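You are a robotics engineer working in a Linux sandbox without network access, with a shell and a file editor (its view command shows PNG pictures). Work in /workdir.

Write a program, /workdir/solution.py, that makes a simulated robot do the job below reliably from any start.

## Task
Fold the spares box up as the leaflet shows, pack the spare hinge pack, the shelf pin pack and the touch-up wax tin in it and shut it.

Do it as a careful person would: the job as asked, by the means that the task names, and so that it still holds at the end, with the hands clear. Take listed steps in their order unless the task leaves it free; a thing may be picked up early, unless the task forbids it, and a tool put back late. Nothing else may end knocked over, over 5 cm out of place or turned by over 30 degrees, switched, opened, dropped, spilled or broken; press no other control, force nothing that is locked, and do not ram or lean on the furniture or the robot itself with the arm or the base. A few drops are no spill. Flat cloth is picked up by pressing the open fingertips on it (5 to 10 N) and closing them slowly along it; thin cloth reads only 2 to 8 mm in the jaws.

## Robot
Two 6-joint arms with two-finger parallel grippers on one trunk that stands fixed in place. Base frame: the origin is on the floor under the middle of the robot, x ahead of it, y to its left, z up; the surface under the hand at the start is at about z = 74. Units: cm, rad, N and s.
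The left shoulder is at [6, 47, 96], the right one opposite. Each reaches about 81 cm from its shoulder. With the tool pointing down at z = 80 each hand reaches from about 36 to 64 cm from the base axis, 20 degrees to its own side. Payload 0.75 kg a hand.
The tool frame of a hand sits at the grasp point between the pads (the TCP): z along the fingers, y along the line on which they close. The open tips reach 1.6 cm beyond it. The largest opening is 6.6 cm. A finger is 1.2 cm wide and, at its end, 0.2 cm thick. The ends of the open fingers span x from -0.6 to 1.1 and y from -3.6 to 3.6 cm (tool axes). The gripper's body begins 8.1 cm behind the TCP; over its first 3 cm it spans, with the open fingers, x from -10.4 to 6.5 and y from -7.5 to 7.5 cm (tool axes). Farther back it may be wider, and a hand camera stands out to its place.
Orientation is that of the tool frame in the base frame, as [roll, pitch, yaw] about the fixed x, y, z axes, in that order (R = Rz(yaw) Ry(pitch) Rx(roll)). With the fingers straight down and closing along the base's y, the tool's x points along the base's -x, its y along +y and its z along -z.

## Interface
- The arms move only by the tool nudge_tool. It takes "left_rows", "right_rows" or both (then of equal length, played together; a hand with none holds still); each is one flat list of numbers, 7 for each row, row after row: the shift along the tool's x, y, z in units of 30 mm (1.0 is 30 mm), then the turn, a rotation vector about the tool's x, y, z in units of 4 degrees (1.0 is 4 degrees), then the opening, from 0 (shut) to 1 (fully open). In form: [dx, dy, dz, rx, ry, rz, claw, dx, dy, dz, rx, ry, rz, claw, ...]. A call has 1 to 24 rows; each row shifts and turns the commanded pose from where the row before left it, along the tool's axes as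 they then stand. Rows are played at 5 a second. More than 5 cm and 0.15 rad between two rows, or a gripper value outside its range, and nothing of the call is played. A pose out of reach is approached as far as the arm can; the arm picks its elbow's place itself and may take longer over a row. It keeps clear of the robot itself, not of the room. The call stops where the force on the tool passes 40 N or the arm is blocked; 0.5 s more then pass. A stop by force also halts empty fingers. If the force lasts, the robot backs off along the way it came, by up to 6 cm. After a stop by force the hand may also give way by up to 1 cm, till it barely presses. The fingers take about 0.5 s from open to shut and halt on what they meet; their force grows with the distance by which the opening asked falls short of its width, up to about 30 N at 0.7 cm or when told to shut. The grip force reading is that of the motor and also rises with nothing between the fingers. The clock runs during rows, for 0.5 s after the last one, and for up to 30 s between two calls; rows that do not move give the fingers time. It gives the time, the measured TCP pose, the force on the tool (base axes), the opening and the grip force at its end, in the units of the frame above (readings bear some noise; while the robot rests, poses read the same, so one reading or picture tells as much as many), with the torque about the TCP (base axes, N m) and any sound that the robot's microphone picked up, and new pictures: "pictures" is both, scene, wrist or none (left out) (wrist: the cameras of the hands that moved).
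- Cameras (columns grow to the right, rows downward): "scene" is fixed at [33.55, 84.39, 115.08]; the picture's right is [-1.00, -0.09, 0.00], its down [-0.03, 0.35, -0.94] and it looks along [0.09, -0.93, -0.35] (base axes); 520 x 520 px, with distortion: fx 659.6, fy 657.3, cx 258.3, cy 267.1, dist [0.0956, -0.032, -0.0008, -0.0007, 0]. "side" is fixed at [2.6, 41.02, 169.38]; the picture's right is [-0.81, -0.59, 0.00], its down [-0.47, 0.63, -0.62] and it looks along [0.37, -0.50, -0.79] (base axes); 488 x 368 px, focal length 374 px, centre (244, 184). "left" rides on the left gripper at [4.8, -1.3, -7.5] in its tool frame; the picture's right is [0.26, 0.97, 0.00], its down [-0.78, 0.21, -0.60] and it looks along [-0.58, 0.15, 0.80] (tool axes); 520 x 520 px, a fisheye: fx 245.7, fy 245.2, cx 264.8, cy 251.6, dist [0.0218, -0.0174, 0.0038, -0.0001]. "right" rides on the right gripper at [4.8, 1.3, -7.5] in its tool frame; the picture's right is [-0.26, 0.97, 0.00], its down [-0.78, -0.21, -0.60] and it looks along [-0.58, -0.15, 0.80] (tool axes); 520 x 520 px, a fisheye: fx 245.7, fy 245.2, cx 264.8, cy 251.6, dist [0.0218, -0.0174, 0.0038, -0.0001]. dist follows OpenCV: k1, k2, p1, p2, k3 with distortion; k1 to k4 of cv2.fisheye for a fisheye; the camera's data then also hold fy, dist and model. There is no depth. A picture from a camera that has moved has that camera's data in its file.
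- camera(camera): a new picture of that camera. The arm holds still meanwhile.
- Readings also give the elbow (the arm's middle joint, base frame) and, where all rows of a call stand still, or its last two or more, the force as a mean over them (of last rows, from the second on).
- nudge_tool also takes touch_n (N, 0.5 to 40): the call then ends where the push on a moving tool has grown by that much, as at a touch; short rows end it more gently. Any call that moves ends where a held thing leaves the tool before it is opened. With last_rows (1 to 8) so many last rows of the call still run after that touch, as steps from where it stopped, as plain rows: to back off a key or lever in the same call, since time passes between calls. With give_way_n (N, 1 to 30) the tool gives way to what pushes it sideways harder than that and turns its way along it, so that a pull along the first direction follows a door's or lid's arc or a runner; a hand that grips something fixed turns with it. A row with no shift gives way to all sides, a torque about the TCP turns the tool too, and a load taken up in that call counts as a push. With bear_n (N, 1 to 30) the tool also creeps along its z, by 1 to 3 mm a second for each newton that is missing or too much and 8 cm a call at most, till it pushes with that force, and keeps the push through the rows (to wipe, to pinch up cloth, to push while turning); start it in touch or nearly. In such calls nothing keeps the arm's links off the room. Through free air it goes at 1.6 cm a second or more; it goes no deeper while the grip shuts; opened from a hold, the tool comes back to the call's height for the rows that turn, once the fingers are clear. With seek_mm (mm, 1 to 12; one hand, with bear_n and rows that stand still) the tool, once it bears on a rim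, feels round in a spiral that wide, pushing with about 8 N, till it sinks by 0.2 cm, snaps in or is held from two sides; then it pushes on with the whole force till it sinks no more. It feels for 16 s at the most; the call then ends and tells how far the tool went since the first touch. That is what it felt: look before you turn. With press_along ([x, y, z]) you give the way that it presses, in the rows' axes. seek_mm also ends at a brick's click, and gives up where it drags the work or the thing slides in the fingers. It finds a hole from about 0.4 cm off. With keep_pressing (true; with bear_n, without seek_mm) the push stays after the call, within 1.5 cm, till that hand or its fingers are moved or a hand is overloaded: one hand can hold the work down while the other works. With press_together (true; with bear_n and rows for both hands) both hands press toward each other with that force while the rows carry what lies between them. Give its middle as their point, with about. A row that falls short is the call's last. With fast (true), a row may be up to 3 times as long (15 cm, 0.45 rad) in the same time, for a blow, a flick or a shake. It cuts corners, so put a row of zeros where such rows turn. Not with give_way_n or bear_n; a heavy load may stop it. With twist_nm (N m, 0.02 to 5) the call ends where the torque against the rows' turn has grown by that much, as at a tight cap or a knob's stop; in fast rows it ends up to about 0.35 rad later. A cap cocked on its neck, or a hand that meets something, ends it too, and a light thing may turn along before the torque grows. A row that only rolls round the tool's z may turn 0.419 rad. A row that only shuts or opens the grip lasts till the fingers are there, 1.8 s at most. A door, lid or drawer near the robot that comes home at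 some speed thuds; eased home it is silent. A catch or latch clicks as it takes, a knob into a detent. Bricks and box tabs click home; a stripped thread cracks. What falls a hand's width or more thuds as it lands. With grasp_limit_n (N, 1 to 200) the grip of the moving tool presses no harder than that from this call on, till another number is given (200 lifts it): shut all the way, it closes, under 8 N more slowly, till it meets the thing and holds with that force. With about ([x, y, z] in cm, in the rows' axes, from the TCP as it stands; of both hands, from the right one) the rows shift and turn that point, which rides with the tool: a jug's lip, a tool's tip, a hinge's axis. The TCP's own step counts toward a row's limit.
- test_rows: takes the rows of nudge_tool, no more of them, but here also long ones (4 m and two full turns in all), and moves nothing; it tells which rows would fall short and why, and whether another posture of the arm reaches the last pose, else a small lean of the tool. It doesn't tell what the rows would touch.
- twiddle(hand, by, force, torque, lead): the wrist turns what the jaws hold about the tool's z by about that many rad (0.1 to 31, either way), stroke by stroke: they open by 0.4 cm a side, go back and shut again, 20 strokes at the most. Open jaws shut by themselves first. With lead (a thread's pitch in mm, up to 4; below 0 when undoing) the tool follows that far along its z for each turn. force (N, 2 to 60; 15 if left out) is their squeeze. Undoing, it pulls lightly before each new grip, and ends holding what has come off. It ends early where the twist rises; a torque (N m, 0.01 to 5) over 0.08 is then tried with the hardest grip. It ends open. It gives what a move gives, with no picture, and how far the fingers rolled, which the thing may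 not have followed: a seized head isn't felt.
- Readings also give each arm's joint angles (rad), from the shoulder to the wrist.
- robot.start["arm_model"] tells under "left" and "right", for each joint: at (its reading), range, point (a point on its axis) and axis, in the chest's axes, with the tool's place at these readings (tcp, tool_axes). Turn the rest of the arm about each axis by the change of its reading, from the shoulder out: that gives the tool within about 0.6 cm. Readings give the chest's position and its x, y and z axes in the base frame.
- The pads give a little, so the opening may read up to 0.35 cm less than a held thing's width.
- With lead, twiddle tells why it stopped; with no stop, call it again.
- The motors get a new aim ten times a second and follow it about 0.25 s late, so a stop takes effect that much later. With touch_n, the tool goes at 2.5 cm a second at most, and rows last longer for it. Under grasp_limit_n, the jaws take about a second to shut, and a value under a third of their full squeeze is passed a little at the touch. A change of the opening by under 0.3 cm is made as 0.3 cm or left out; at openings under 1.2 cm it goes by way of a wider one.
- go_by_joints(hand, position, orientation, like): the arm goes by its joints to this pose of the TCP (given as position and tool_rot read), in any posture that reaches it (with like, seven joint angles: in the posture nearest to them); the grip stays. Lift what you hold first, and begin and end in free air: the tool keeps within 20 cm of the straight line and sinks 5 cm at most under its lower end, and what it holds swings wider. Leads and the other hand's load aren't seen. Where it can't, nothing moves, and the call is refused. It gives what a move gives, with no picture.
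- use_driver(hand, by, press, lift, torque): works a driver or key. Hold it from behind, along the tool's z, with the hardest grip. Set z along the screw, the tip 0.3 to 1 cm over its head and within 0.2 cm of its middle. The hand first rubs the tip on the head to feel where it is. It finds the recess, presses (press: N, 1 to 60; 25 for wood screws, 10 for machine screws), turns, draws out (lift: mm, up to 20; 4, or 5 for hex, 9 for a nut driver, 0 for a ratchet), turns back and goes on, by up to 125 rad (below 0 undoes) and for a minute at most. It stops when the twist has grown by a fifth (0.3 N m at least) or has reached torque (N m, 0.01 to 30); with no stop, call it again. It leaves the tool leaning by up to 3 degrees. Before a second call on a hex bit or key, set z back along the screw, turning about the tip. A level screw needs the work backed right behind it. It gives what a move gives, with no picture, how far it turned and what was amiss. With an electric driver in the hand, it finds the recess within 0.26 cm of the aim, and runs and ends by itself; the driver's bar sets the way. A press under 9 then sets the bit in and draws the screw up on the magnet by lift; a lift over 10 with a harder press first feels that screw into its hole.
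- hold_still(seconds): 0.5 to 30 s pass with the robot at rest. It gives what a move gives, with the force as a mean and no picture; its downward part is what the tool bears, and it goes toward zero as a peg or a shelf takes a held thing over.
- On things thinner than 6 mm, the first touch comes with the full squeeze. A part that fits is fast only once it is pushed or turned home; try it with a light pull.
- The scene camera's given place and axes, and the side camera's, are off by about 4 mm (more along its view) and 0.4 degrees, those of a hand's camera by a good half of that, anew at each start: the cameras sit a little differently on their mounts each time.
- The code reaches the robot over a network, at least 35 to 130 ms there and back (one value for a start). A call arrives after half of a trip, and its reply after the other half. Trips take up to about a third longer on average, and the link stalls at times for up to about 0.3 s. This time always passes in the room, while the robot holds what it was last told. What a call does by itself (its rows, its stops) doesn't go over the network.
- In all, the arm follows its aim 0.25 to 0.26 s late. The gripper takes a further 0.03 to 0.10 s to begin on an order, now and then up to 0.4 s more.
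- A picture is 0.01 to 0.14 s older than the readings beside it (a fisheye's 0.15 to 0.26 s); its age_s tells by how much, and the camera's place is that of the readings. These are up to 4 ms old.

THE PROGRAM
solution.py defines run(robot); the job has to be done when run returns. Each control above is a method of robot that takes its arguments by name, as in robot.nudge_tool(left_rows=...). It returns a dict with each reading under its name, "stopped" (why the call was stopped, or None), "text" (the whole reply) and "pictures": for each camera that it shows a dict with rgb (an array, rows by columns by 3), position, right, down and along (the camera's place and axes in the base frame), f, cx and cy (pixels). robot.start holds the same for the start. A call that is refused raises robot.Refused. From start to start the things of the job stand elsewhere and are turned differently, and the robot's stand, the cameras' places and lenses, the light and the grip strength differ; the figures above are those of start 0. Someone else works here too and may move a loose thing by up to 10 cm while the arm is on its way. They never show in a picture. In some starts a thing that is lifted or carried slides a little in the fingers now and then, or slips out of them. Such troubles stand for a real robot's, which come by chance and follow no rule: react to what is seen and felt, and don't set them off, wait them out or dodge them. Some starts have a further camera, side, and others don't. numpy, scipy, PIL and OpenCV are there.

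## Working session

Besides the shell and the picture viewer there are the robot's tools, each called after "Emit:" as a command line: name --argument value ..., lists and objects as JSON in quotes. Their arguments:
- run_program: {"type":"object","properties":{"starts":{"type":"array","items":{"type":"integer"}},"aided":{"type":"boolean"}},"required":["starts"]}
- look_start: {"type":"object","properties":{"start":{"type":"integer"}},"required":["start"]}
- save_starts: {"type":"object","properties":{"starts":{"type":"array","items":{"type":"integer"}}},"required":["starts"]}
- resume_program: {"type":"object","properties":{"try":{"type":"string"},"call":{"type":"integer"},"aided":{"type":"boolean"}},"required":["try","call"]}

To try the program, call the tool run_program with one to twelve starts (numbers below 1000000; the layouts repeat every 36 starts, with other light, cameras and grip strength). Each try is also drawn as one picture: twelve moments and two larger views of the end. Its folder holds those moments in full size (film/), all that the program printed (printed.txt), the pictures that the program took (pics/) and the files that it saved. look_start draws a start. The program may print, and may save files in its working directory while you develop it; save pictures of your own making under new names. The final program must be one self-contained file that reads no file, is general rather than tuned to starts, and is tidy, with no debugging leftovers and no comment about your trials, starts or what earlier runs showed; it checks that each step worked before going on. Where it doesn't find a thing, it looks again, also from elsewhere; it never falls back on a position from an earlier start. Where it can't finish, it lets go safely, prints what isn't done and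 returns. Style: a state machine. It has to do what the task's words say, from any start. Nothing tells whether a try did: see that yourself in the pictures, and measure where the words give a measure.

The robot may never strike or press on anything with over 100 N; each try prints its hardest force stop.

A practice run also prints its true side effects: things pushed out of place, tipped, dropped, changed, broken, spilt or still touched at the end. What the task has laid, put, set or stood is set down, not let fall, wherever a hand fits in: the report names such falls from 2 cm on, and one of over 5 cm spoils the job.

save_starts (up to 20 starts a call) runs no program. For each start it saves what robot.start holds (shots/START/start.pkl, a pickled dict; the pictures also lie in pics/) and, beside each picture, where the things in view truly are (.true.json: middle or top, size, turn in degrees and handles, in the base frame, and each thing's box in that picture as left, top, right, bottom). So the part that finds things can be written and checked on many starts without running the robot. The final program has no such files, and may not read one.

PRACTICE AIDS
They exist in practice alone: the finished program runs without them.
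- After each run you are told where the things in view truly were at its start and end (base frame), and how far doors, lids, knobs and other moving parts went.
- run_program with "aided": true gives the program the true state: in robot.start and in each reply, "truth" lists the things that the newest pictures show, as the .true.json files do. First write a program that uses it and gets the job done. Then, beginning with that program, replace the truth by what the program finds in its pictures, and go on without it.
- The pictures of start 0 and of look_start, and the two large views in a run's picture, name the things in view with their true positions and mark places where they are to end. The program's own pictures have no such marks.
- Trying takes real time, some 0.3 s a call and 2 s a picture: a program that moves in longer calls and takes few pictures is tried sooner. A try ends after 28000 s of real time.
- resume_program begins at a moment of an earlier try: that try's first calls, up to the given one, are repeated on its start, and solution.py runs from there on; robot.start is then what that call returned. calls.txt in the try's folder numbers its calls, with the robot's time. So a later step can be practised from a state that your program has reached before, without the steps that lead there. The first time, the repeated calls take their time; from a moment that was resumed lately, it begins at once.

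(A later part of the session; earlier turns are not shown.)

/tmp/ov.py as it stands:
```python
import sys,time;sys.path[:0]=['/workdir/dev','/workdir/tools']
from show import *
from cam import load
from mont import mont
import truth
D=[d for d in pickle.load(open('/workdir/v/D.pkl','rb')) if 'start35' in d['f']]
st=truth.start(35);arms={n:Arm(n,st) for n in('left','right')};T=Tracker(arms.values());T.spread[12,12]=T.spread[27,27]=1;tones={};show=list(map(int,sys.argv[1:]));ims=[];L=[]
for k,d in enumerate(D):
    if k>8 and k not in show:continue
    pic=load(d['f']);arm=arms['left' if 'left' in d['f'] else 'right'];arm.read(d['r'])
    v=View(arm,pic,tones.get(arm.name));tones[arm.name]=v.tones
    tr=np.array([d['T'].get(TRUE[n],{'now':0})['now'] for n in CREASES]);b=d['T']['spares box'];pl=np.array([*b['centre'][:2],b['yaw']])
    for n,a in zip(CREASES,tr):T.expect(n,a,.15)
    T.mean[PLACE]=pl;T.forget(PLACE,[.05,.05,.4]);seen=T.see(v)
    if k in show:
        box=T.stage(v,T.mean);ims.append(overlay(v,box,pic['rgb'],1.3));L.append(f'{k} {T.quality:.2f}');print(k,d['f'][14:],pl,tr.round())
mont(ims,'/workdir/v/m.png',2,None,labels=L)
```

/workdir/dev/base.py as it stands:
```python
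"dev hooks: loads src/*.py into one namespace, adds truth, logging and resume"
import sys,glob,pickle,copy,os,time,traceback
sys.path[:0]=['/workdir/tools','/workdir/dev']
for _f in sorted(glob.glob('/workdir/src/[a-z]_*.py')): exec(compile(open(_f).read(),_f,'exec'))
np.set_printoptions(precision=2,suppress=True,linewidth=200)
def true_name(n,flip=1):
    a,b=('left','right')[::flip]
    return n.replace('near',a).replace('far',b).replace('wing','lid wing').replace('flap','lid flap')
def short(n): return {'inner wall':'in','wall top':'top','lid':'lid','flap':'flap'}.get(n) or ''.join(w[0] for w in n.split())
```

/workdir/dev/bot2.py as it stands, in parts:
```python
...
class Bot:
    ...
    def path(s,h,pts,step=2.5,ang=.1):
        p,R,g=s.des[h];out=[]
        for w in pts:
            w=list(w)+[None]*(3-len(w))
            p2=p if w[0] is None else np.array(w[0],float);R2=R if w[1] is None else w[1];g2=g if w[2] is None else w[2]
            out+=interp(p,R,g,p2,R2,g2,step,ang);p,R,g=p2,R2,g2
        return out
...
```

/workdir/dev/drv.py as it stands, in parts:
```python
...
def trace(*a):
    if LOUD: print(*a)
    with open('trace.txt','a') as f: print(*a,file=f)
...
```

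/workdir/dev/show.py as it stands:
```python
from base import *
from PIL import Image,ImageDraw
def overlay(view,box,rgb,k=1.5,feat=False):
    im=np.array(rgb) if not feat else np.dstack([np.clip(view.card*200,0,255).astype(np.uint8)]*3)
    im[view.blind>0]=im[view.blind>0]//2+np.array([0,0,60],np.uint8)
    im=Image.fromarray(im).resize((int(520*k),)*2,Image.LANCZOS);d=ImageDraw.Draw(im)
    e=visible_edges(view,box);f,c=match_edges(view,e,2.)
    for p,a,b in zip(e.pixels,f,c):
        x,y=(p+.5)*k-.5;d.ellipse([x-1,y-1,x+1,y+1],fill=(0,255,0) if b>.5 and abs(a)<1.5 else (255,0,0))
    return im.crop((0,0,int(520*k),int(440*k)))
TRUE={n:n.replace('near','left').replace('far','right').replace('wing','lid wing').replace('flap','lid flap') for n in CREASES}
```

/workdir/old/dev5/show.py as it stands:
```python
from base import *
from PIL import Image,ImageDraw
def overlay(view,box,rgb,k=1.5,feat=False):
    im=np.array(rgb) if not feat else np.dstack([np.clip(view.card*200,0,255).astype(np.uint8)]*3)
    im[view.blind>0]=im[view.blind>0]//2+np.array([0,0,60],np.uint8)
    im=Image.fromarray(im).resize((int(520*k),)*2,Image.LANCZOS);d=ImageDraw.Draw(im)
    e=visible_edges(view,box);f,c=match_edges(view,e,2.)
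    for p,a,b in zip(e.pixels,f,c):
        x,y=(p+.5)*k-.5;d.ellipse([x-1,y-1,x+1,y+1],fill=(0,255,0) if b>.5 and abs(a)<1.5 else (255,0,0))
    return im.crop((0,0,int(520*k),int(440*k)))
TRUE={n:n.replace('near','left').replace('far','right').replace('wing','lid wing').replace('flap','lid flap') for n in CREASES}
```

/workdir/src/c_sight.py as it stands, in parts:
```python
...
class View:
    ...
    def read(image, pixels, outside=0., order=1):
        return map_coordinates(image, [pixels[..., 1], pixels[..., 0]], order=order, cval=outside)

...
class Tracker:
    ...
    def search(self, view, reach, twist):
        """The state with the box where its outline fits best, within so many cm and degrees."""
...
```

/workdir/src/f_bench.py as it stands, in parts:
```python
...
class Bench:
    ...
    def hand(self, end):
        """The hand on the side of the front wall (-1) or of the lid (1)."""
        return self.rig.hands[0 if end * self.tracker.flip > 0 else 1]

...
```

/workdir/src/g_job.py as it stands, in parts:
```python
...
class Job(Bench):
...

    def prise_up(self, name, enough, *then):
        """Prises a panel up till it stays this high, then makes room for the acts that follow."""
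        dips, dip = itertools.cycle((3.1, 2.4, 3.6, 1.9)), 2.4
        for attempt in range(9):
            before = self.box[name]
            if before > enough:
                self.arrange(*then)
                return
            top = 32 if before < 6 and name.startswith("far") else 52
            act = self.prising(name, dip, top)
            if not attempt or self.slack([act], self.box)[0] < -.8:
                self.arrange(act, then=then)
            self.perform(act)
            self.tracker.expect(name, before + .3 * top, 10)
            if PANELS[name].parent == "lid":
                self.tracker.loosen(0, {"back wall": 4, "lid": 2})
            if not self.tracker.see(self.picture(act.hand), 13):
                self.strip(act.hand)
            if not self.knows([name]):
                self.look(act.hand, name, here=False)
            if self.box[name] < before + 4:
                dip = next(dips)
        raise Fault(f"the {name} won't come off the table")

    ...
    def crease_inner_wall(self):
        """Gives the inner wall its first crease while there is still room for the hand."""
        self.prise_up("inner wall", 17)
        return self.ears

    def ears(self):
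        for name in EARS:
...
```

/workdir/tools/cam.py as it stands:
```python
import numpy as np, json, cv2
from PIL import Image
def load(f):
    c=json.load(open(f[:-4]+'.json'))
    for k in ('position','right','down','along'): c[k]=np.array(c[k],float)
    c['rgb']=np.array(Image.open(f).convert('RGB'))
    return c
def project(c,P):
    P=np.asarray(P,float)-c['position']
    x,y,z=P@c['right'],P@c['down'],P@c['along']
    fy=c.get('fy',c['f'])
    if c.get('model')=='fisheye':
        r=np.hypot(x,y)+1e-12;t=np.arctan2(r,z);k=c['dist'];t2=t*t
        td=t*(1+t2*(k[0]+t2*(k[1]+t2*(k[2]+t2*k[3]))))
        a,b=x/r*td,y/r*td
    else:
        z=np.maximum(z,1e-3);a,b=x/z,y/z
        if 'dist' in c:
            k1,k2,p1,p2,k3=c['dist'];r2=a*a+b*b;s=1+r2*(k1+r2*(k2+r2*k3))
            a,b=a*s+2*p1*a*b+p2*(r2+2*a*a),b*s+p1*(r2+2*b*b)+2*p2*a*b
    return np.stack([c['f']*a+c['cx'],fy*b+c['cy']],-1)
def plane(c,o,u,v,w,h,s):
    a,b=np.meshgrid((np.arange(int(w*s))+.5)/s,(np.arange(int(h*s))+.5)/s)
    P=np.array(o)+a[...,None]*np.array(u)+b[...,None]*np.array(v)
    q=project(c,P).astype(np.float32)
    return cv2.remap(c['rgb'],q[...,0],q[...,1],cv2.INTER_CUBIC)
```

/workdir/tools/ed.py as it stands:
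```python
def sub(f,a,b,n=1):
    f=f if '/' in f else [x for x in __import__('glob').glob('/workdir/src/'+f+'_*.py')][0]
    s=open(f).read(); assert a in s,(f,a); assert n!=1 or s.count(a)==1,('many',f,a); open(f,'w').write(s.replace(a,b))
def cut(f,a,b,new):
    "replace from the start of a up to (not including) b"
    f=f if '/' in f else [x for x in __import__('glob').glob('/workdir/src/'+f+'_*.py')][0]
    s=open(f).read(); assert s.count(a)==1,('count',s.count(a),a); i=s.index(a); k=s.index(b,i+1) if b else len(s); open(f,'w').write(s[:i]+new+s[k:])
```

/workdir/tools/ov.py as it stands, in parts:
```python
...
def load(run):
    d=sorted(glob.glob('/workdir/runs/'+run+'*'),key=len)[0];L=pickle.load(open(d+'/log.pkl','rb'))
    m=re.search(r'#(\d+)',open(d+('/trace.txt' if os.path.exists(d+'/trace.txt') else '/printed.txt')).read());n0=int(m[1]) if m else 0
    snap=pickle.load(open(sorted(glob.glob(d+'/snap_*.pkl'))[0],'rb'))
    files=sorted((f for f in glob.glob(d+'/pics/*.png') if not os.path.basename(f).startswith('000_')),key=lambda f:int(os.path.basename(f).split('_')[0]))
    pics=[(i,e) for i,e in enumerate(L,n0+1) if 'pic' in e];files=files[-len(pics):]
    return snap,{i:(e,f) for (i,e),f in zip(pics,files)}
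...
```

```bash
cd /workdir && PYTHONPATH=tools python3 - <<'E'
from ed import *
sub('g','''    def prise_up(self, name, enough, *then):
        """Prises a panel up till it stays this high, then makes room for the acts that follow."""''','''    def prise_up(self, name, enough, *then, most=90):
        """Prises a panel up, to `most` degrees, till it stays high enough; then makes room for the next acts."""''')
sub('g','''            top = 32 if before < 6 and name.startswith("far") else 52
''','''            top = min(32 if before < 6 and name.startswith("far") else 52, most - before)
''')
sub('g','''        """Gives the inner wall its first crease while there is still room for the hand."""
        self.prise_up("inner wall", 17)''','''        """Gives the inner wall its first crease while there is still room for the hand.

        This crease has to stay stiff enough to serve as a lever for the one beside it.
        """
        self.prise_up("inner wall", 14, most=54)''')
E
grep -n -B3 -A3 FAULT runs/109_start142/trace.txt | cut -c1-220; grep -n -B3 -A2 FAULT runs/109_start135/trace.txt | cut -c1-220; cat tools/seq.py
```

```text
14-#158   look r 1p q0.91  @38.0,-8.1,30 e0.3,0.0,0
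15-#158 prise r near side
16-#176 prise r near side
17:#179 FAULT the box has been moved ['sides:183', 'prise_up:150', 'perform:44', 'perform:220']
18-== recover #179 t=326 ns=21/20 @38.8,-7.3,31 e0.2,-0.0,0
19-#185   look l 1p q0.89  @38.8,-7.4,31 e0.2,-0.1,0
20-== sides #185 t=338 ns=21/20 @38.8,-7.4,31 e0.2,-0.1,0
--
65-#538 prise l flap
66-#555 press r
67-#563 raise_back_wall l
68:#572 FAULT stopped in row 1 (right hand): the force on the tool passed its limit at 40 N (the readings are from after the stop); the commanded pose is now the me ['back_wall:267', 'perform:44', 'perform:225', 'raise_b
69-== recover #572 t=1178 fw=90/90 top=80/81 in=100/98 flap=30/48 ns=91/90 nfe=90/90 nbe=87/87 fs=89/90 ffe=90/90 fbe=87/87 @40.7,-4.1,3 e0.3,-0.1,0
70-#584   look l 1p q0.87  @40.6,-4.1,3 e0.2,-0.1,0
71-== back_wall #584 t=1205 fw=90/90 top=80/81 in=100/98 flap=33/30? ns=90/90 nfe=90/90 nbe=87/87 fs=90/90 ffe=90/90 fbe=87/87 @40.6,-4.1,3 e0.2,-0.1,0
14-#185 prise r far side
15-#200 prise r far side
16-#215 prise r far side
17:#225 FAULT stopped in row 7 (right hand): the force on the tool passed its limit at 40 N (the readings are from after the stop); the commanded pose is now the me ['sides:183', 'prise_up:150', 'perform:44', 'perform:22
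18-== recover #225 t=444 ns=92/90 nfe=-34/-33 nbe=-33/-33 fs=22/25 @34.6,-3.7,-9 e0.9,-0.2,1
19-#233   look l 1p q0.91  @34.0,-3.8,-10 e0.3,-0.3,0
"python3 tools/seq.py RUN hand first last [crease]: forces and poses call by call"
import sys;sys.path[:0]=['/workdir/dev']
from drv import *
d=glob.glob('/workdir/runs/'+sys.argv[1]+'*')[0];h={'l':'left','r':'right'}[sys.argv[2]];L=pickle.load(open(d+'/log.pkl','rb'));n0=int(re.search(r'#(\d+)',open(d+'/trace.txt').read())[1])
for i in range(int(sys.argv[3]),int(sys.argv[4])+1):
    e=L[i-n0-1]
    if 'arms' not in e: continue
    a=e['arms'][h];r=e['r'];p=a['pose'].p
    print(i,'F',np.round(r[h+'_force']).astype(int),'p',(p-TABLE*Z).round(1),'aim-p',(a['aim'].p-p).round(1),'load',a['load'].round(0),'w%.1f %.0fN'%(r[h+'_grip_width'],r[h+'_grip_force']),'d%.0f'%np.hypot(p[0]-6,p[1]-(47 if h=='left' else -47)),*['%.0f'%e['T'][n]['now'] for n in sys.argv[5:]],(r['stopped'] or '')[:18])
```

```bash
cd /workdir && python3 tools/seq.py 109_start142 r 556 573 "back wall" lid; python3 tools/seq.py 109_start142 l 564 573 "back wall" lid;  python3 - <<'E'
import sys;sys.path[:0]=['/workdir/dev']
from drv import *
# the holder's force reading while the back wall is raised, in every logged run
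for d in sorted(glob.glob('/workdir/runs/10[59]_*')+glob.glob('/workdir/runs/098_*')):
    txt=open(d+'/trace.txt').read();m=re.search(r'#(\d+) raise_back_wall (.)',txt)
    if not m: continue
    L=pickle.load(open(d+'/log.pkl','rb'));a=int(m[1]);h={'l':'right','r':'left'}[m[2]]
    F=[np.linalg.norm(e['r'][h+'_force']) for e in L[a-1:a+15] if h+'_force' in e['r']];p=[e for e in L[:a] if 'arms' in e][-1]['arms'][h]['pose'].p
    print(d[-3:],h[0],'d%.0f'%np.hypot(p[0]-6,p[1]-(47 if h=='left' else -47)),'%.0f..%.0f'%(F[0],max(F)),end=' | ')
E
```

```text
556 F [1 1 0] p [ 29.9 -40.3  22. ] aim-p [ 0.1  0.3 -0. ] load [0. 0. 0.] w6.6 0N d25 0 -0 
557 F [-10  -8   2] p [40.6 -6.6  8. ] aim-p [0.1 0.2 0.6] load [0. 0. 0.] w0.0 24N d53 0 -0 
558 F [-9 -6  1] p [40.5 -6.5  8. ] aim-p [0.2 0.1 0.6] load [0. 0. 0.] w0.0 24N d53 0 -0 
560 F [ 4  3 -1] p [40.5 -6.6  8. ] aim-p [0.  0.2 0.5] load [0. 0. 0.] w0.0 24N d53 0 -0 
561 F [1 0 4] p [40.2 -6.7  1. ] aim-p [0.3 0.3 0.5] load [0. 0. 0.] w0.0 24N d53 0 -0 
562 F [-4 -5 10] p [40.4 -6.5  0.5] aim-p [0.2 0.1 0.1] load [0. 0. 0.] w0.0 24N d53 0 -0 
563 F [-2  0 18] p [40.4 -6.3  0.4] aim-p [ 0.2 -0.1  0.1] load [ -0.  -0. -18.] w0.0 24N d53 0 -0 
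564 F [-1 -1 17] p [40.5 -6.4  0.4] aim-p [ 0.1 -0.   0.1] load [ -0.  -0. -18.] w0.0 24N d53 0 -0 
565 F [-1 -1 18] p [40.5 -6.4  0.4] aim-p [ 0.1 -0.   0.1] load [ -0.  -0. -18.] w0.0 24N d53 0 -0 
567 F [-1  0 18] p [40.5 -6.4  0.4] aim-p [ 0.1 -0.   0.1] load [ -0.  -0. -18.] w0.0 24N d53 0 -0 
568 F [ 0  0 18] p [40.5 -6.4  0.4] aim-p [ 0.1 -0.   0.1] load [ -0.  -0. -18.] w0.0 24N d53 0 -0 
569 F [ 0  0 19] p [40.5 -6.4  0.4] aim-p [ 0.1 -0.   0.1] load [ -0.  -0. -18.] w0.0 24N d53 0 -0 
570 F [-1  0 19] p [40.5 -6.4  0.4] aim-p [ 0.1 -0.   0.1] load [ -0.  -0. -18.] w0.0 24N d53 0 1 
571 F [ 0  0 18] p [40.5 -6.4  0.4] aim-p [ 0.1 -0.   0.1] load [ -0.  -0. -18.] w0.0 24N d53 0 1 
572 F [-5 -2  1] p [40.5 -6.3  0.5] aim-p [ 0.1 -0.1  0. ] load [ -0.  -0. -18.] w0.0 0N d53 0 1 stopped in row 1 (
573 F [-3 -2  0] p [40.4 -6.3  0.5] aim-p [ 0.1 -0.1  0. ] load [ -0.  -0. -18.] w0.0 0N d53 0 1 
564 F [1 0 2] p [38.1 31.5  6.9] aim-p [ 0.1 -0.   0.1] load [0. 0. 0.] w6.6 0N d36 0 -0 
565 F [1 1 4] p [38.1 31.5  6.8] aim-p [ 0.1 -0.   0.2] load [0. 0. 0.] w6.6 0N d36 0 -0 
567 F [-8  0  3] p [38.5 31.7  6.9] aim-p [0.  0.  0.1] load [0. 0. 0.] w6.6 0N d36 0 -0 
568 F [-8  0  3] p [38.5 31.7  6.9] aim-p [0.  0.  0.1] load [0. 0. 0.] w6.6 0N d36 0 -0 
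569 F [-7  2  4] p [38.7 28.1  2.4] aim-p [ 0.1 -0.1  0.1] load [0. 0. 0.] w6.6 0N d38 0 -0 
570 F [-6  2  5] p [38.8 28.1  2.3] aim-p [-0.  -0.   0.2] load [0. 0. 0.] w1.5 0N d38 0 1 
571 F [-6  3  6] p [38.8 27.6  1.6] aim-p [-0.1 -0.1  0.2] load [0. 0. 0.] w1.5 0N d38 0 1 
572 F [0 0 0] p [38.9 27.4  1.7] aim-p [0. 0. 0.] load [0. 0. 0.] w0.2 32N d38 0 1 stopped in row 1 (
573 F [-6  2  4] p [39.2 27.3  1.8] aim-p [-0.3  0.  -0.1] load [0. 0. 0.] w2.2 0N d39 0 1 
100 r d51 17..19 | 101 r d52 22..22 | 102 r d52 16..18 | 103 r d45 22..22 | 104 r d50 15..16 | 105 r d52 14..14 | 107 r d52 16..20 | t96 r d51 12..13 | t97 r d50 19..19 | t98 r d44 21..21 | t99 r d51 15..16 | 108 r d53 18..24 | 109 r d49 16..16 | 110 r d50 19..21 | 111 r d51 15..17 | 112 r d51 16..16 | 113 r d49 22..23 | 114 r d51 15..15 | 115 r d51 16..20 | 116 r d53 16..16 | 117 r d51 13..14 | 118 r d52 20..21 | 119 r d52 17..18 | 132 r d52 12..13 | 133 r d52 19..21 | 134 r d45 19..20 | 135 r d52 18..19 | 136 r d51 15..19 | 137 r d53 14..19 | 138 r d51 14..14 | 140 r d50 14..17 | 141 r d52 16..18 | 142 r d53 18..19 | 143 r d51 18..19 | 
```

```bash
cd /workdir && sed -n '/== lift_lid/,$p' runs/109_start137/trace.txt | cut -c1-210; cat tools/ov.py
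```

```text
== lift_lid #820 t=1681 fw=90/90? top=77/83 in=100/96 bw=7/8 flap=64/64? ns=90/90 nW=91/92 nfe=90/90? nbe=86/86 fs=90/90 fW=91/92 ffe=90/90 fbe=85/85 @38.6,-7.8,-5 e0.3,0.4,0
#820 press r
#829 crease_lid l
#848   look l 1p q0.85 lid=23/26 @38.6,-7.7,-4 e0.2,0.4,1
== shut #848 t=1746 fw=90/90? top=77/83 in=100/96? lid=23/26 flap=63/62 ns=91/90 nW=92/92 nfe=90/90? nbe=86/86 fs=90/90 fW=92/91 ffe=90/90? fbe=84/85 @38.6,-7.7,-4 e0.2,0.4,1
#848 press r
#857 bring_lid_over l
== tuck #869 t=1807 fw=90/90 top=76/83 in=100/96 bw=1/82 lid=24/48 flap=63/62? ns=91/90? nW=92/91 nfe=90/90 nbe=90/89 fs=90/90? fW=92/91 ffe=90/90 fbe=90/89 @38.6,-7.8,-4 e0.2,0.3,1
#875   look r 1p q0.66 lid=58/56 flap=59/62 @38.6,-7.9,-4 e0.2,0.5,1
#890   look r 2p q0.80 lid=75/75 @38.6,-8.1,-4 e0.2,0.4,1
#894   look r 1p q0.83 flap=85/97 @38.6,-8.1,-4 e0.2,0.4,1
#908   look r 4p q0.44 lid=60/60 flap=73/65 @38.6,-8.1,-4 e0.2,0.5,1
#908 FAULT can't make out the lid and the flap ['tuck:364', 'look_at_lid:397', 'look:37', 'look:211']
== recover #908 t=1922 fw=90/90? top=76/83 in=100/96 bw=88/85 lid=60/60 flap=73/65 ns=89/90 nW=92/91 nfe=90/90? nbe=90/89 fs=90/89 fW=92/91 ffe=90/90? fbe=90/89 @38.6,-8.1,-4 e0.2,0.5,1
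#917   look l 1p q0.68 bw=100/50 lid=80/45 @38.7,-8.4,-4 e0.3,0.3,1
#944   look l 8p q0.66 lid=79/33 flap=77/60 @38.7,-8.2,-4 e0.3,0.5,1
== lift_lid #944 t=2040 fw=90/90 top=77/83 in=100/96 bw=101/35? lid=79/33 flap=77/60 ns=89/90 nW=92/91? nfe=90/90 nbe=88/87? fs=91/89 fW=92/91 ffe=90/90 fbe=87/86 @38.7,-8.2,-4 e0.3,0.5,1
== shut #944 t=2040 fw=90/90 top=77/83 in=100/96 bw=101/35? lid=79/33 flap=77/60 ns=89/90 nW=92/91? nfe=90/90 nbe=88/87? fs=91/89 fW=92/91 ffe=90/90 fbe=87/86 @38.7,-8.2,-4 e0.3,0.5,1
#944 bring_lid_over l
#965   look l 5p q0.64 lid=79/46 @38.7,-8.2,-4 e0.3,0.5,1
== tuck #972 t=2132 fw=90/90? top=77/83 in=100/96 bw=101/61 lid=79/48 flap=77/76 ns=89/90? nW=92/91 nfe=90/90? nbe=90/88 fs=91/89 fW=92/91 ffe=90/90 fbe=90/88 @38.7,-8.2,-4 e0.0,3.5,-3
#990   look r 4p q-0.00 bw=89/53 lid=64/45 flap=77/65 @38.7,-8.2,-4 e-18.7,18.1,23
#990 FAULT can't make out the lid and the flap ['tuck:364', 'look_at_lid:397', 'look:37', 'look:211']
== recover #990 t=2180 fw=90/90 top=77/83 in=100/96 bw=89/53 lid=64/45 flap=77/65 ns=89/90 nW=92/90 nfe=90/90 nbe=90/87 fs=91/89? fW=92/91? ffe=90/90 fbe=90/87? @38.7,-8.2,-4 e-18.7,18.1,23
#1020   look l 6p q-0.00  @38.7,-8.2,-4 e-18.7,18.1,23
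== lift_lid #1027 t=2389 fw=89/90 top=76/83 in=100/96 bw=52/53? lid=46/45 flap=65/65 ns=89/90 nW=92/90 nfe=90/90 nbe=90/87 fs=91/89 fW=92/90? ffe=90/90 fbe=90/87? @58.0,-25.6,-26 e0.6,0.7,1
== shut #1027 t=2389 fw=89/90 top=76/83 in=100/96 bw=52/53? lid=46/45 flap=65/65 ns=89/90 nW=92/90 nfe=90/90 nbe=90/87 fs=91/89 fW=92/90? ffe=90/90 fbe=90/87? @58.0,-25.6,-26 e0.6,0.7,1
#1027 slide r [ 42. -10.   0.]
#1039   look r 1p q0.74  @41.9,-10.1,-0 e0.3,0.7,1
#1039 press r
#1047 bring_lid_over l
#1054   look l 1p q0.61  @41.9,-10.2,-0 e0.3,0.6,1
== tuck #1065 t=2518 fw=89/90 top=76/84 in=100/96 bw=51/80 lid=44/55 flap=64/65? ns=89/90? nW=91/90 nfe=90/90 nbe=90/89 fs=90/89? fW=93/90 ffe=90/90 fbe=90/89 @41.9,-10.2,-0 e0.3,0.6,1
#1071   look r 1p q0.72 lid=64/63 flap=67/65 @41.8,-10.5,-0 e0.2,0.3,1
#1081   look r 1p q0.83 lid=80/82 @41.9,-10.1,-0 e0.2,0.8,1
#1085   look r 1p q0.86  @41.9,-10.2,-0 e0.2,0.7,1
== check #1096 t=2612 fw=88/90 top=76/84 in=100/96 bw=88/88 lid=4/94 flap=90/86 ns=89/89? nW=91/90? nfe=90/90 nbe=90/90 fs=90/89? fW=93/90 ffe=90/90 fbe=90/90 @41.9,-10.2,-0 e0.2,0.7,1
#1101   look r 1p q0.88 lid=90/94 @42.0,-10.3,0 e0.3,0.6,1
END fw=89/90 top=76/84 in=100/96 bw=89/88? lid=90/94 flap=90/86 ns=91/90 nW=91/90 nfe=90/90 nbe=90/90? fs=91/89 fW=93/90 ffe=90/90 fbe=90/90? @42.0,-10.3,0 e0.3,0.6,1 1103 174
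"python3 tools/ov.py RUN call... : refit logged pictures, draw overlays to v/ov.png"
import sys,json;sys.path[:0]=['/workdir/dev']
from drv import *
from show import overlay,Image
def load(run):
    d=sorted(glob.glob('/workdir/runs/'+run+'*'),key=len)[0];L=pickle.load(open(d+'/log.pkl','rb'))
    m=re.search(r'#(\d+)',open(d+('/trace.txt' if os.path.exists(d+'/trace.txt') else '/printed.txt')).read());n0=int(m[1]) if m else 0
    snap=pickle.load(open(sorted(glob.glob(d+'/snap_*.pkl'))[0],'rb'))
    files=sorted((f for f in glob.glob(d+'/pics/*.png') if not os.path.basename(f).startswith('000_')),key=lambda f:int(os.path.basename(f).split('_')[0]))
    pics=[(i,e) for i,e in enumerate(L,n0+1) if 'pic' in e];files=files[-len(pics):]
    return snap,{i:(e,f) for (i,e),f in zip(pics,files)}
def rebuild(snap,e,f):
    p=e['pic'];tr=snap['tracker'];tr.flip=p['flip'];tr.adopt(p['mean'].copy(),p['spread'].copy())
    arm=tr.arms[p['hand']=='right'];arm.angles=p['joints'];arm.width=p['width']
    pic=json.load(open(f[:-3]+'json'));pic['rgb']=np.array(Image.open(f).convert('RGB'));pic['position']=np.array(pic['position'])
    return tr,View(arm,pic,p['tones']),pic['rgb']
def versus(tr,e,names=None):
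    T=e['T'];b=tr.box;t=T['spares box']
    return ' '.join(f"{short(n)}={b[n]:.0f}({tr.doubt(n):.0f})/{T[true_name(n,b.flip)]['now']:.0f}" for n in CREASES if true_name(n,b.flip) in T and (abs(b[n]-T[true_name(n,b.flip)]['now'])>2.5 or tr.doubt(n)>3))+' e%.1f,%.1f,%.0f'%(b.place[0]-t['centre'][0],b.place[1]-t['centre'][1],(b.place[2]-t['yaw']+90)%180-90)
if __name__=='__main__':
    snap,P=load(sys.argv[1]);ims=[]
    if len(sys.argv)<3: print(list(P))
    for c in sys.argv[2:]:
        e,f=P[int(c)];tr,v,rgb=rebuild(snap,e,f);ok=tr.see(v,13);print(c,ok,'q%.2f'%tr.quality,versus(tr,e))
        ims.append(overlay(v,tr.stage(v,tr.mean),rgb,1.2 if len(sys.argv)<5 else .95))
    if ims:
        n=min(3,len(ims));w,h=ims[0].size;S=Image.new('RGB',(w*n,h*((len(ims)+n-1)//n)))
        for k,im in enumerate(ims):S.paste(im,(k%n*w,k//n*h))
        S.save('/workdir/v/ov.png')
```

```bash
cd /workdir && python3 tools/ov.py 109_start137 | tr ',' '\n' | tail -45 | tr -d '\n'; echo; python3 tools/ov.py 109_start137 875 890 894 899 908 917
```

```text
 860 875 886 890 894 898 902 905 908 917 920 924 927 930 934 938 941 944 948 951 955 958 961 965 977 984 987 990 1000 1004 1009 1012 1016 1020 1024 1027 1031 1039 1043 1050 1054 1071 1081 1085 1101]
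875 True q0.66 top=76(5)/83 in=100(6)/96 lid=58(2)/56 flap=59(2)/62 nfe=90(5)/90 ffe=90(5)/90 e0.2,0.5,1
890 True q0.80 top=76(4)/83 in=100(6)/96 flap=101(5)/97 nfe=90(5)/90 ffe=90(5)/90 e0.2,0.4,1
894 True q0.83 top=76(4)/83 in=100(6)/96 flap=85(1)/97 nfe=90(5)/90 ffe=90(5)/90 e0.2,0.4,1Traceback (most recent call last):
  File "/workdir/tools/ov.py", line 24, in <module>
    e,f=P[int(c)];tr,v,rgb=rebuild(snap,e,f);ok=tr.see(v,13);print(c,ok,'q%.2f'%tr.quality,versus(tr,e))
        ~^^^^^^^^
KeyError: 899
```

```bash
cd /workdir && sed -n '1,/^class Tracker/p' src/c_sight.py
```

```text
# ---------------------------------------------------------------------------------- seeing

def finger(w):
    """Corners of a finger at an opening, in tool axes from the point between the tips."""
    return np.array([(x, w / 2 + y, -up) for up, wide, thick in
                     ((0, .7, .2), (1.6, 1.4, 1), (3.6, 2.2, 1.8), (5.6, 2.9, 2.4), (7.4, 2.9, 2.4))
                     for x in (-wide, wide) for y in (0, thick)])


class View:
    """A picture from a hand's fisheye."""

    def __init__(self, arm, picture, tones=None):
        self.arm, self.joints = arm, arm.angles
        self.focus = np.array([picture["f"], picture["fy"]])
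        self.centre = np.array([picture["cx"], picture["cy"]])
        self.dist = np.array(picture["dist"], float)
        tip, tool = arm.forward(self.joints)[:2]
        self.seat = tool.T @ (picture["position"] - tip + arm.stand)
        self.mount = tool.T @ np.column_stack([picture[k] for k in ("right", "down", "along")])
        self.locate(arm.offset, np.zeros(6), arm.stand)
        rgb = cv2.GaussianBlur(picture["rgb"].astype(np.float32), (0, 0), .7)
        rows, columns = np.indices(rgb.shape[:2])
        hidden = (np.hypot(columns - self.centre[0], rows - self.centre[1]) > 290).astype(np.uint8)
        hidden[440:] = 1
        for side in (1, -1):
            corners = self.project(self.tip + (finger(arm.width) * (1, side, 1)) @ self.tool.T)
            cv2.fillConvexPoly(hidden, cv2.convexHull(corners.astype(np.int32)), 1)
        self.tones = tones or self.find_tones(rgb[hidden == 0])
        white, wood = self.tones
        self.colour = rgb / white
        least, most = self.colour.min(2), self.colour.max(2)
        self.card = (least - wood * most) / (1 - wood)      # 1 on lit card, 0 on wood and cut edges
        black = cv2.morphologyEx((most < .24).astype(np.uint8), cv2.MORPH_OPEN, np.ones((7, 7)))
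        self.hidden = cv2.dilate(hidden, np.ones((7, 7)))
        self.blind = self.hidden | cv2.dilate(black, np.ones((7, 7)))
        # 1 for card and paper, -1 for wood and 0 where nothing can be seen
        self.whiteness = np.clip(5 * (least / (most + 1e-3) - wood) / (1 - wood) - 2, -1, 1) * (1 - self.blind)

    def imagined(self, pose):
        """The same camera, without a picture, with the hand at another pose."""
        view = copy.copy(self)
        view.joints, view.blind = self.arm.solve(pose) - self.arm.offset, self.hidden
        return view

    @staticmethod
    def find_tones(pixels):
        """The colour of lit card, and the share of blue in the wood."""
        blue = pixels.min(1)
        white = np.median(pixels[blue > np.percentile(blue, 95)], axis=0)
        pixels = pixels / white
        pixels = pixels[pixels.max(1) > .3]
        shares = pixels.min(1) / pixels.max(1)
        return white, np.median(shares[shares < .78])

    def locate(self, offset, slip, stand):
        """Sets the camera's place from the arm's errors and the camera's slip on the hand."""
        tip, self.tool, pivots, self.hinges = self.arm.forward(self.joints + offset)
        self.tip, self.pivots = tip + stand - self.arm.stand, pivots + stand - self.arm.stand
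        self.eye = self.tip + self.tool @ (self.seat + slip[:3])
        self.R = self.tool @ turn(slip[3:]) @ self.mount

    def project(self, points):
        local = (points - self.eye) @ self.R
        radius = np.hypot(local[..., :1], local[..., 1:2]) + 1e-9
        angle = np.arctan2(radius, local[..., 2:])
        bent = angle * np.polyval([*self.dist[::-1], 1], angle ** 2)
        return local[..., :2] / radius * bent * self.focus + self.centre

    def on_plane(self, pixels, height):
        """The points of a level plane that these pixels show."""
        flat = (pixels - self.centre) / self.focus
        bent = np.linalg.norm(flat, axis=-1, keepdims=True) + 1e-9
        angle = bent
        for _ in range(4):
            angle = bent / np.polyval([*self.dist[::-1], 1], angle ** 2)
        rays = np.concatenate([flat / bent * np.sin(angle), np.cos(angle)], -1) @ self.R.T
        return self.eye + rays * (height - self.eye[2]) / np.minimum(rays[..., 2:], -1e-3)

    @staticmethod
    def read(image, pixels, outside=0., order=1):
        return map_coordinates(image, [pixels[..., 1], pixels[..., 0]], order=order, cval=outside)

    def off_card(self, points):
        """Which of these points the picture shows in the colour of wood or of an item."""
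        return self.read(self.whiteness, self.project(points), order=0) < -.5

    def sees(self, pixels):
        return self.read(self.blind, pixels, 1, 0) == 0


Edges = namedtuple("Edges", "panel cut faint points pixels normals pull")


def visible_edges(view, box, among=slice(None)):
    """The edge points of the box at which this view should show card giving way to brown."""
    points, outs, normals = (part[among] for part in box.rim())
    panel, cut = SHAPE.panel[among], SHAPE.cut[among]
    distance = np.linalg.norm(view.eye - points, axis=1, keepdims=True)
    toward = (view.eye - points) / distance
    facing = (normals * toward).sum(1, keepdims=True)
    across = np.cross(np.cross(outs, normals), toward)
    across /= np.linalg.norm(across, axis=1, keepdims=True)
    across *= np.sign((across * outs).sum(1, keepdims=True))
    face = np.sign(facing) * normals
    points = points + CARD / 2 * np.where(cut[:, None], face, across)
    band = -CARD * (face * across).sum(1) * view.focus[0] / distance[:, 0]     # its width in pixels
    own = np.arange(len(NAMES))[:, None] == panel
    inside = np.where(own, -np.inf, box.hits(view.eye, points - .2 * across)).max(0)
    behind = np.where(own, -np.inf, box.hits(view.eye, points + .25 * across))
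    beyond, backdrop = behind.max(0), box.turns[behind.argmax(0), 2, 2]
    brink = (facing[:, 0] < 0) & (face[:, 2] > .5) & (np.abs(backdrop) < .4)    # a lit top before a dim wall
    faint = ~cut & (np.isfinite(beyond) | (points[:, 2] < TABLE + .6))          # these may be lost in shadow
    pixels = view.project(points)
    keep = (view.sees(pixels) & (inside < .2) & (beyond < .4 - .2 * ~brink) & (np.abs(facing[:, 0]) > .12)
            & (np.isinf(beyond) | cut & (band > 1.3) | brink))
    points, pixels, across = points[keep], pixels[keep], across[keep]
    slopes = np.stack([view.project(points + .01 * way) - pixels for way in (X, Y, Z)], 2) * 100
    along = np.einsum("nij,nj->ni", slopes, np.cross(outs, normals)[keep])
    ways = along[:, ::-1] * (1, -1) / np.linalg.norm(along, axis=1, keepdims=True)
    pull = np.einsum("ni,nij->nj", ways, slopes)
    sign = np.sign((pull * across).sum(1, keepdims=True))
    return Edges(panel[keep], cut[keep], faint[keep], points, pixels, ways * sign, pull * sign)


def match_edges(view, edges, reach):
    """How far out (pixels) the picture has each edge, and how clearly (0 to 1)."""
    steps = np.arange(-reach - 2, reach + 2.1, .5)
    pixels = edges.pixels[:, None] + steps[:, None] * edges.normals[:, None]
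    values = view.read(view.card, pixels)
    inner, outer = np.maximum(values[:, :-6], values[:, 1:-5]), values[:, 5:-1]
    steps = steps[3:-3]
    clear = np.clip((inner - outer) / np.maximum(inner, .3) * 1.7, 0, 1) * (inner > .12)
    clear *= view.sees(pixels[:, 3:-3])
    drop = values[:, 1:-5] - values[:, 5:-1]
    peaks = (drop[:, 1:-1] >= drop[:, :-2]) & (drop[:, 1:-1] > drop[:, 2:])
    best = (peaks * (clear * np.exp(-.5 * (steps / reach) ** 2))[:, 1:-1]).argmax(1) + 1
    rows = np.arange(len(best))
    before, top, after = (drop[rows, best + k] for k in (-1, 0, 1))
    fine = .25 * (before - after) / np.minimum(before - 2 * top + after, -1e-6)
    return steps[best] + np.clip(fine, -.5, .5), clear[rows, best] * peaks[rows, best - 1]


def agreement(view, box, among=slice(None), reach=2.):
    """For each edge that should be seen: its panel, how well the picture bears it out, its weight."""
    edges = visible_edges(view, box, among)
    found, clear = match_edges(view, edges, reach)
    fits = clear * np.exp(-.5 * (found / reach) ** 2)
    return edges.panel, fits, np.where(edges.faint, np.maximum(fits, .2), 1)


PLACE, ANGLES, JITTER = slice(30, 33), slice(33, 47), slice(47, 53)
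SURE = 3            # degrees of doubt under which a crease's angle counts as known
UNSURE = 5          # and from which it has to be searched for
PARTNERS = {"front wall": "inner wall", "back wall": "lid"}     # walls that are best told by what they carry

Fit = namedtuple("Fit", "quality support state spread seen")


class Tracker:
```

```bash
cd /workdir && python3 tools/ov.py 109_start137 875 890 898 902 908 917; python3 tools/seq.py 109_start137 l 869 896 "back wall" lid "lid flap" | cut -c1-120 | awk 'NR%2==1'; python3 tools/seq.py 109_start137 r 876 884 "back wall" lid "lid flap"
```

```text
875 True q0.66 top=76(5)/83 in=100(6)/96 lid=58(2)/56 flap=59(2)/62 nfe=90(5)/90 ffe=90(5)/90 e0.2,0.5,1
890 True q0.80 top=76(4)/83 in=100(6)/96 flap=101(5)/97 nfe=90(5)/90 ffe=90(5)/90 e0.2,0.4,1
898 True q0.56 top=76(5)/83 in=100(6)/96 bw=88(2)/86 lid=60(2)/63 flap=73(5)/65 nfe=90(6)/90 ffe=90(6)/90 e0.2,0.5,1
902 False q0.33 top=76(5)/83 in=100(6)/96 bw=88(2)/85 flap=73(5)/65 nfe=90(6)/90 ffe=90(6)/90 e0.2,0.5,1
908 False q0.44 top=76(5)/83 in=100(6)/96 bw=88(2)/85 flap=73(5)/65 nfe=90(6)/90 ffe=90(6)/90 e0.2,0.5,1
917 True q0.68 top=76(5)/83 in=100(6)/96 bw=100(2)/50 lid=80(2)/45 flap=70(20)/65 nW=92(3)/91 nfe=90(6)/90 nbe=90(4)/87 fW=92(4)/91 ffe=90(6)/90 fbe=90(4)/88 e0.3,0.3,1
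869 F [-3  3  2] p [39.8  0.6  7.2] aim-p [-0.6  0.3 -0.5] load [0. 0. 0.] w6.5 0N d57 82 48 62 
871 F [-5  6  4] p [39.8 -1.5  6.6] aim-p [-0.7  0.2 -0.7] load [0. 0. 0.] w5.9 0N d59 90 55 62 
873 F [-4  5  3] p [39.7 -1.6  6.5] aim-p [-0.6  0.3 -0.6] load [0. 0. 0.] w5.9 0N d59 90 56 62 
876 F [-1  2  4] p [39.7 -1.6  6.6] aim-p [-0.7  0.3 -0.7] load [0. 0. 0.] w6.0 0N d59 90 56 62 
878 F [-1  3  3] p [39.7 -1.6  6.5] aim-p [-0.7  0.3 -0.6] load [0. 0. 0.] w6.0 1N d59 90 56 62 
880 F [-2  2  3] p [39.7 -1.6  6.5] aim-p [-0.7  0.3 -0.6] load [0. 0. 0.] w6.0 1N d59 90 56 111 
882 F [-8 10  5] p [39.8 -1.9  5.4] aim-p [-0.7  0.3 -1. ] load [0. 0. 0.] w6.0 1N d59 90 75 97 
884 F [-4  7  5] p [39.8 -1.9  5.4] aim-p [-0.8  0.3 -1. ] load [0. 0. 0.] w6.0 1N d59 90 75 97 
887 F [-3  4  5] p [39.9 -2.   5.4] aim-p [-0.8  0.4 -1. ] load [0. 0. 0.] w6.0 1N d60 90 75 97 
889 F [-2  3  5] p [39.8 -2.   5.3] aim-p [-0.7  0.5 -0.9] load [0. 0. 0.] w6.0 1N d60 90 75 97 
892 F [-1  3  5] p [39.8 -2.   5.3] aim-p [-0.7  0.5 -0.9] load [0. 0. 0.] w6.0 2N d60 90 75 97 
895 F [ 10 -10  -5] p [39.4 -1.4  6.2] aim-p [-0.3  0.1 -0.3] load [0. 0. 0.] w5.9 0N d59 86 64 65 
876 F [-6 -8 -1] p [ 33.6 -15.5  15.6] aim-p [-0.5 -0.2 -0.1] load [0. 0. 0.] w3.6 0N d42 90 56 62 
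877 F [2 1 5] p [ 36.7 -23.2  11.7] aim-p [-0.2 -0.1  0. ] load [0. 0. 0.] w0.8 0N d39 90 56 62 
878 F [2 0 4] p [ 37.4 -24.7  10.9] aim-p [-0.2 -0.2  0.1] load [0. 0. 0.] w0.0 19N d39 90 56 62 
879 F [-7 -4  2] p [ 38.1 -16.3  13.6] aim-p [-0.3 -0.1  0.2] load [0. 0. 0.] w0.0 19N d44 90 56 62 
880 F [-7 -8  4] p [ 38.5 -14.4  10.4] aim-p [-0.5 -0.   0.1] load [0. 6. 0.] w0.0 19N d46 90 56 111 
881 F [2 0 4] p [ 38.2 -15.5   6.4] aim-p [-0.3 -0.1 -0.1] load [0. 6. 0.] w0.0 19N d45 90 74 110 
882 F [ 8  4 -8] p [ 37.7 -22.4   8.9] aim-p [-0.3 -0.2 -0.1] load [0. 0. 0.] w0.0 19N d40 90 75 97 
883 F [ 6 11 -2] p [ 33.2 -13.4  16. ] aim-p [-0.3 -0.4  0. ] load [0. 0. 0.] w5.5 0N d43 90 75 97 
884 F [ 4 10 -2] p [ 32.3 -11.5  17.7] aim-p [-0.4 -0.4 -0.2] load [0. 0. 0.] w6.6 0N d44 90 75 97 
```

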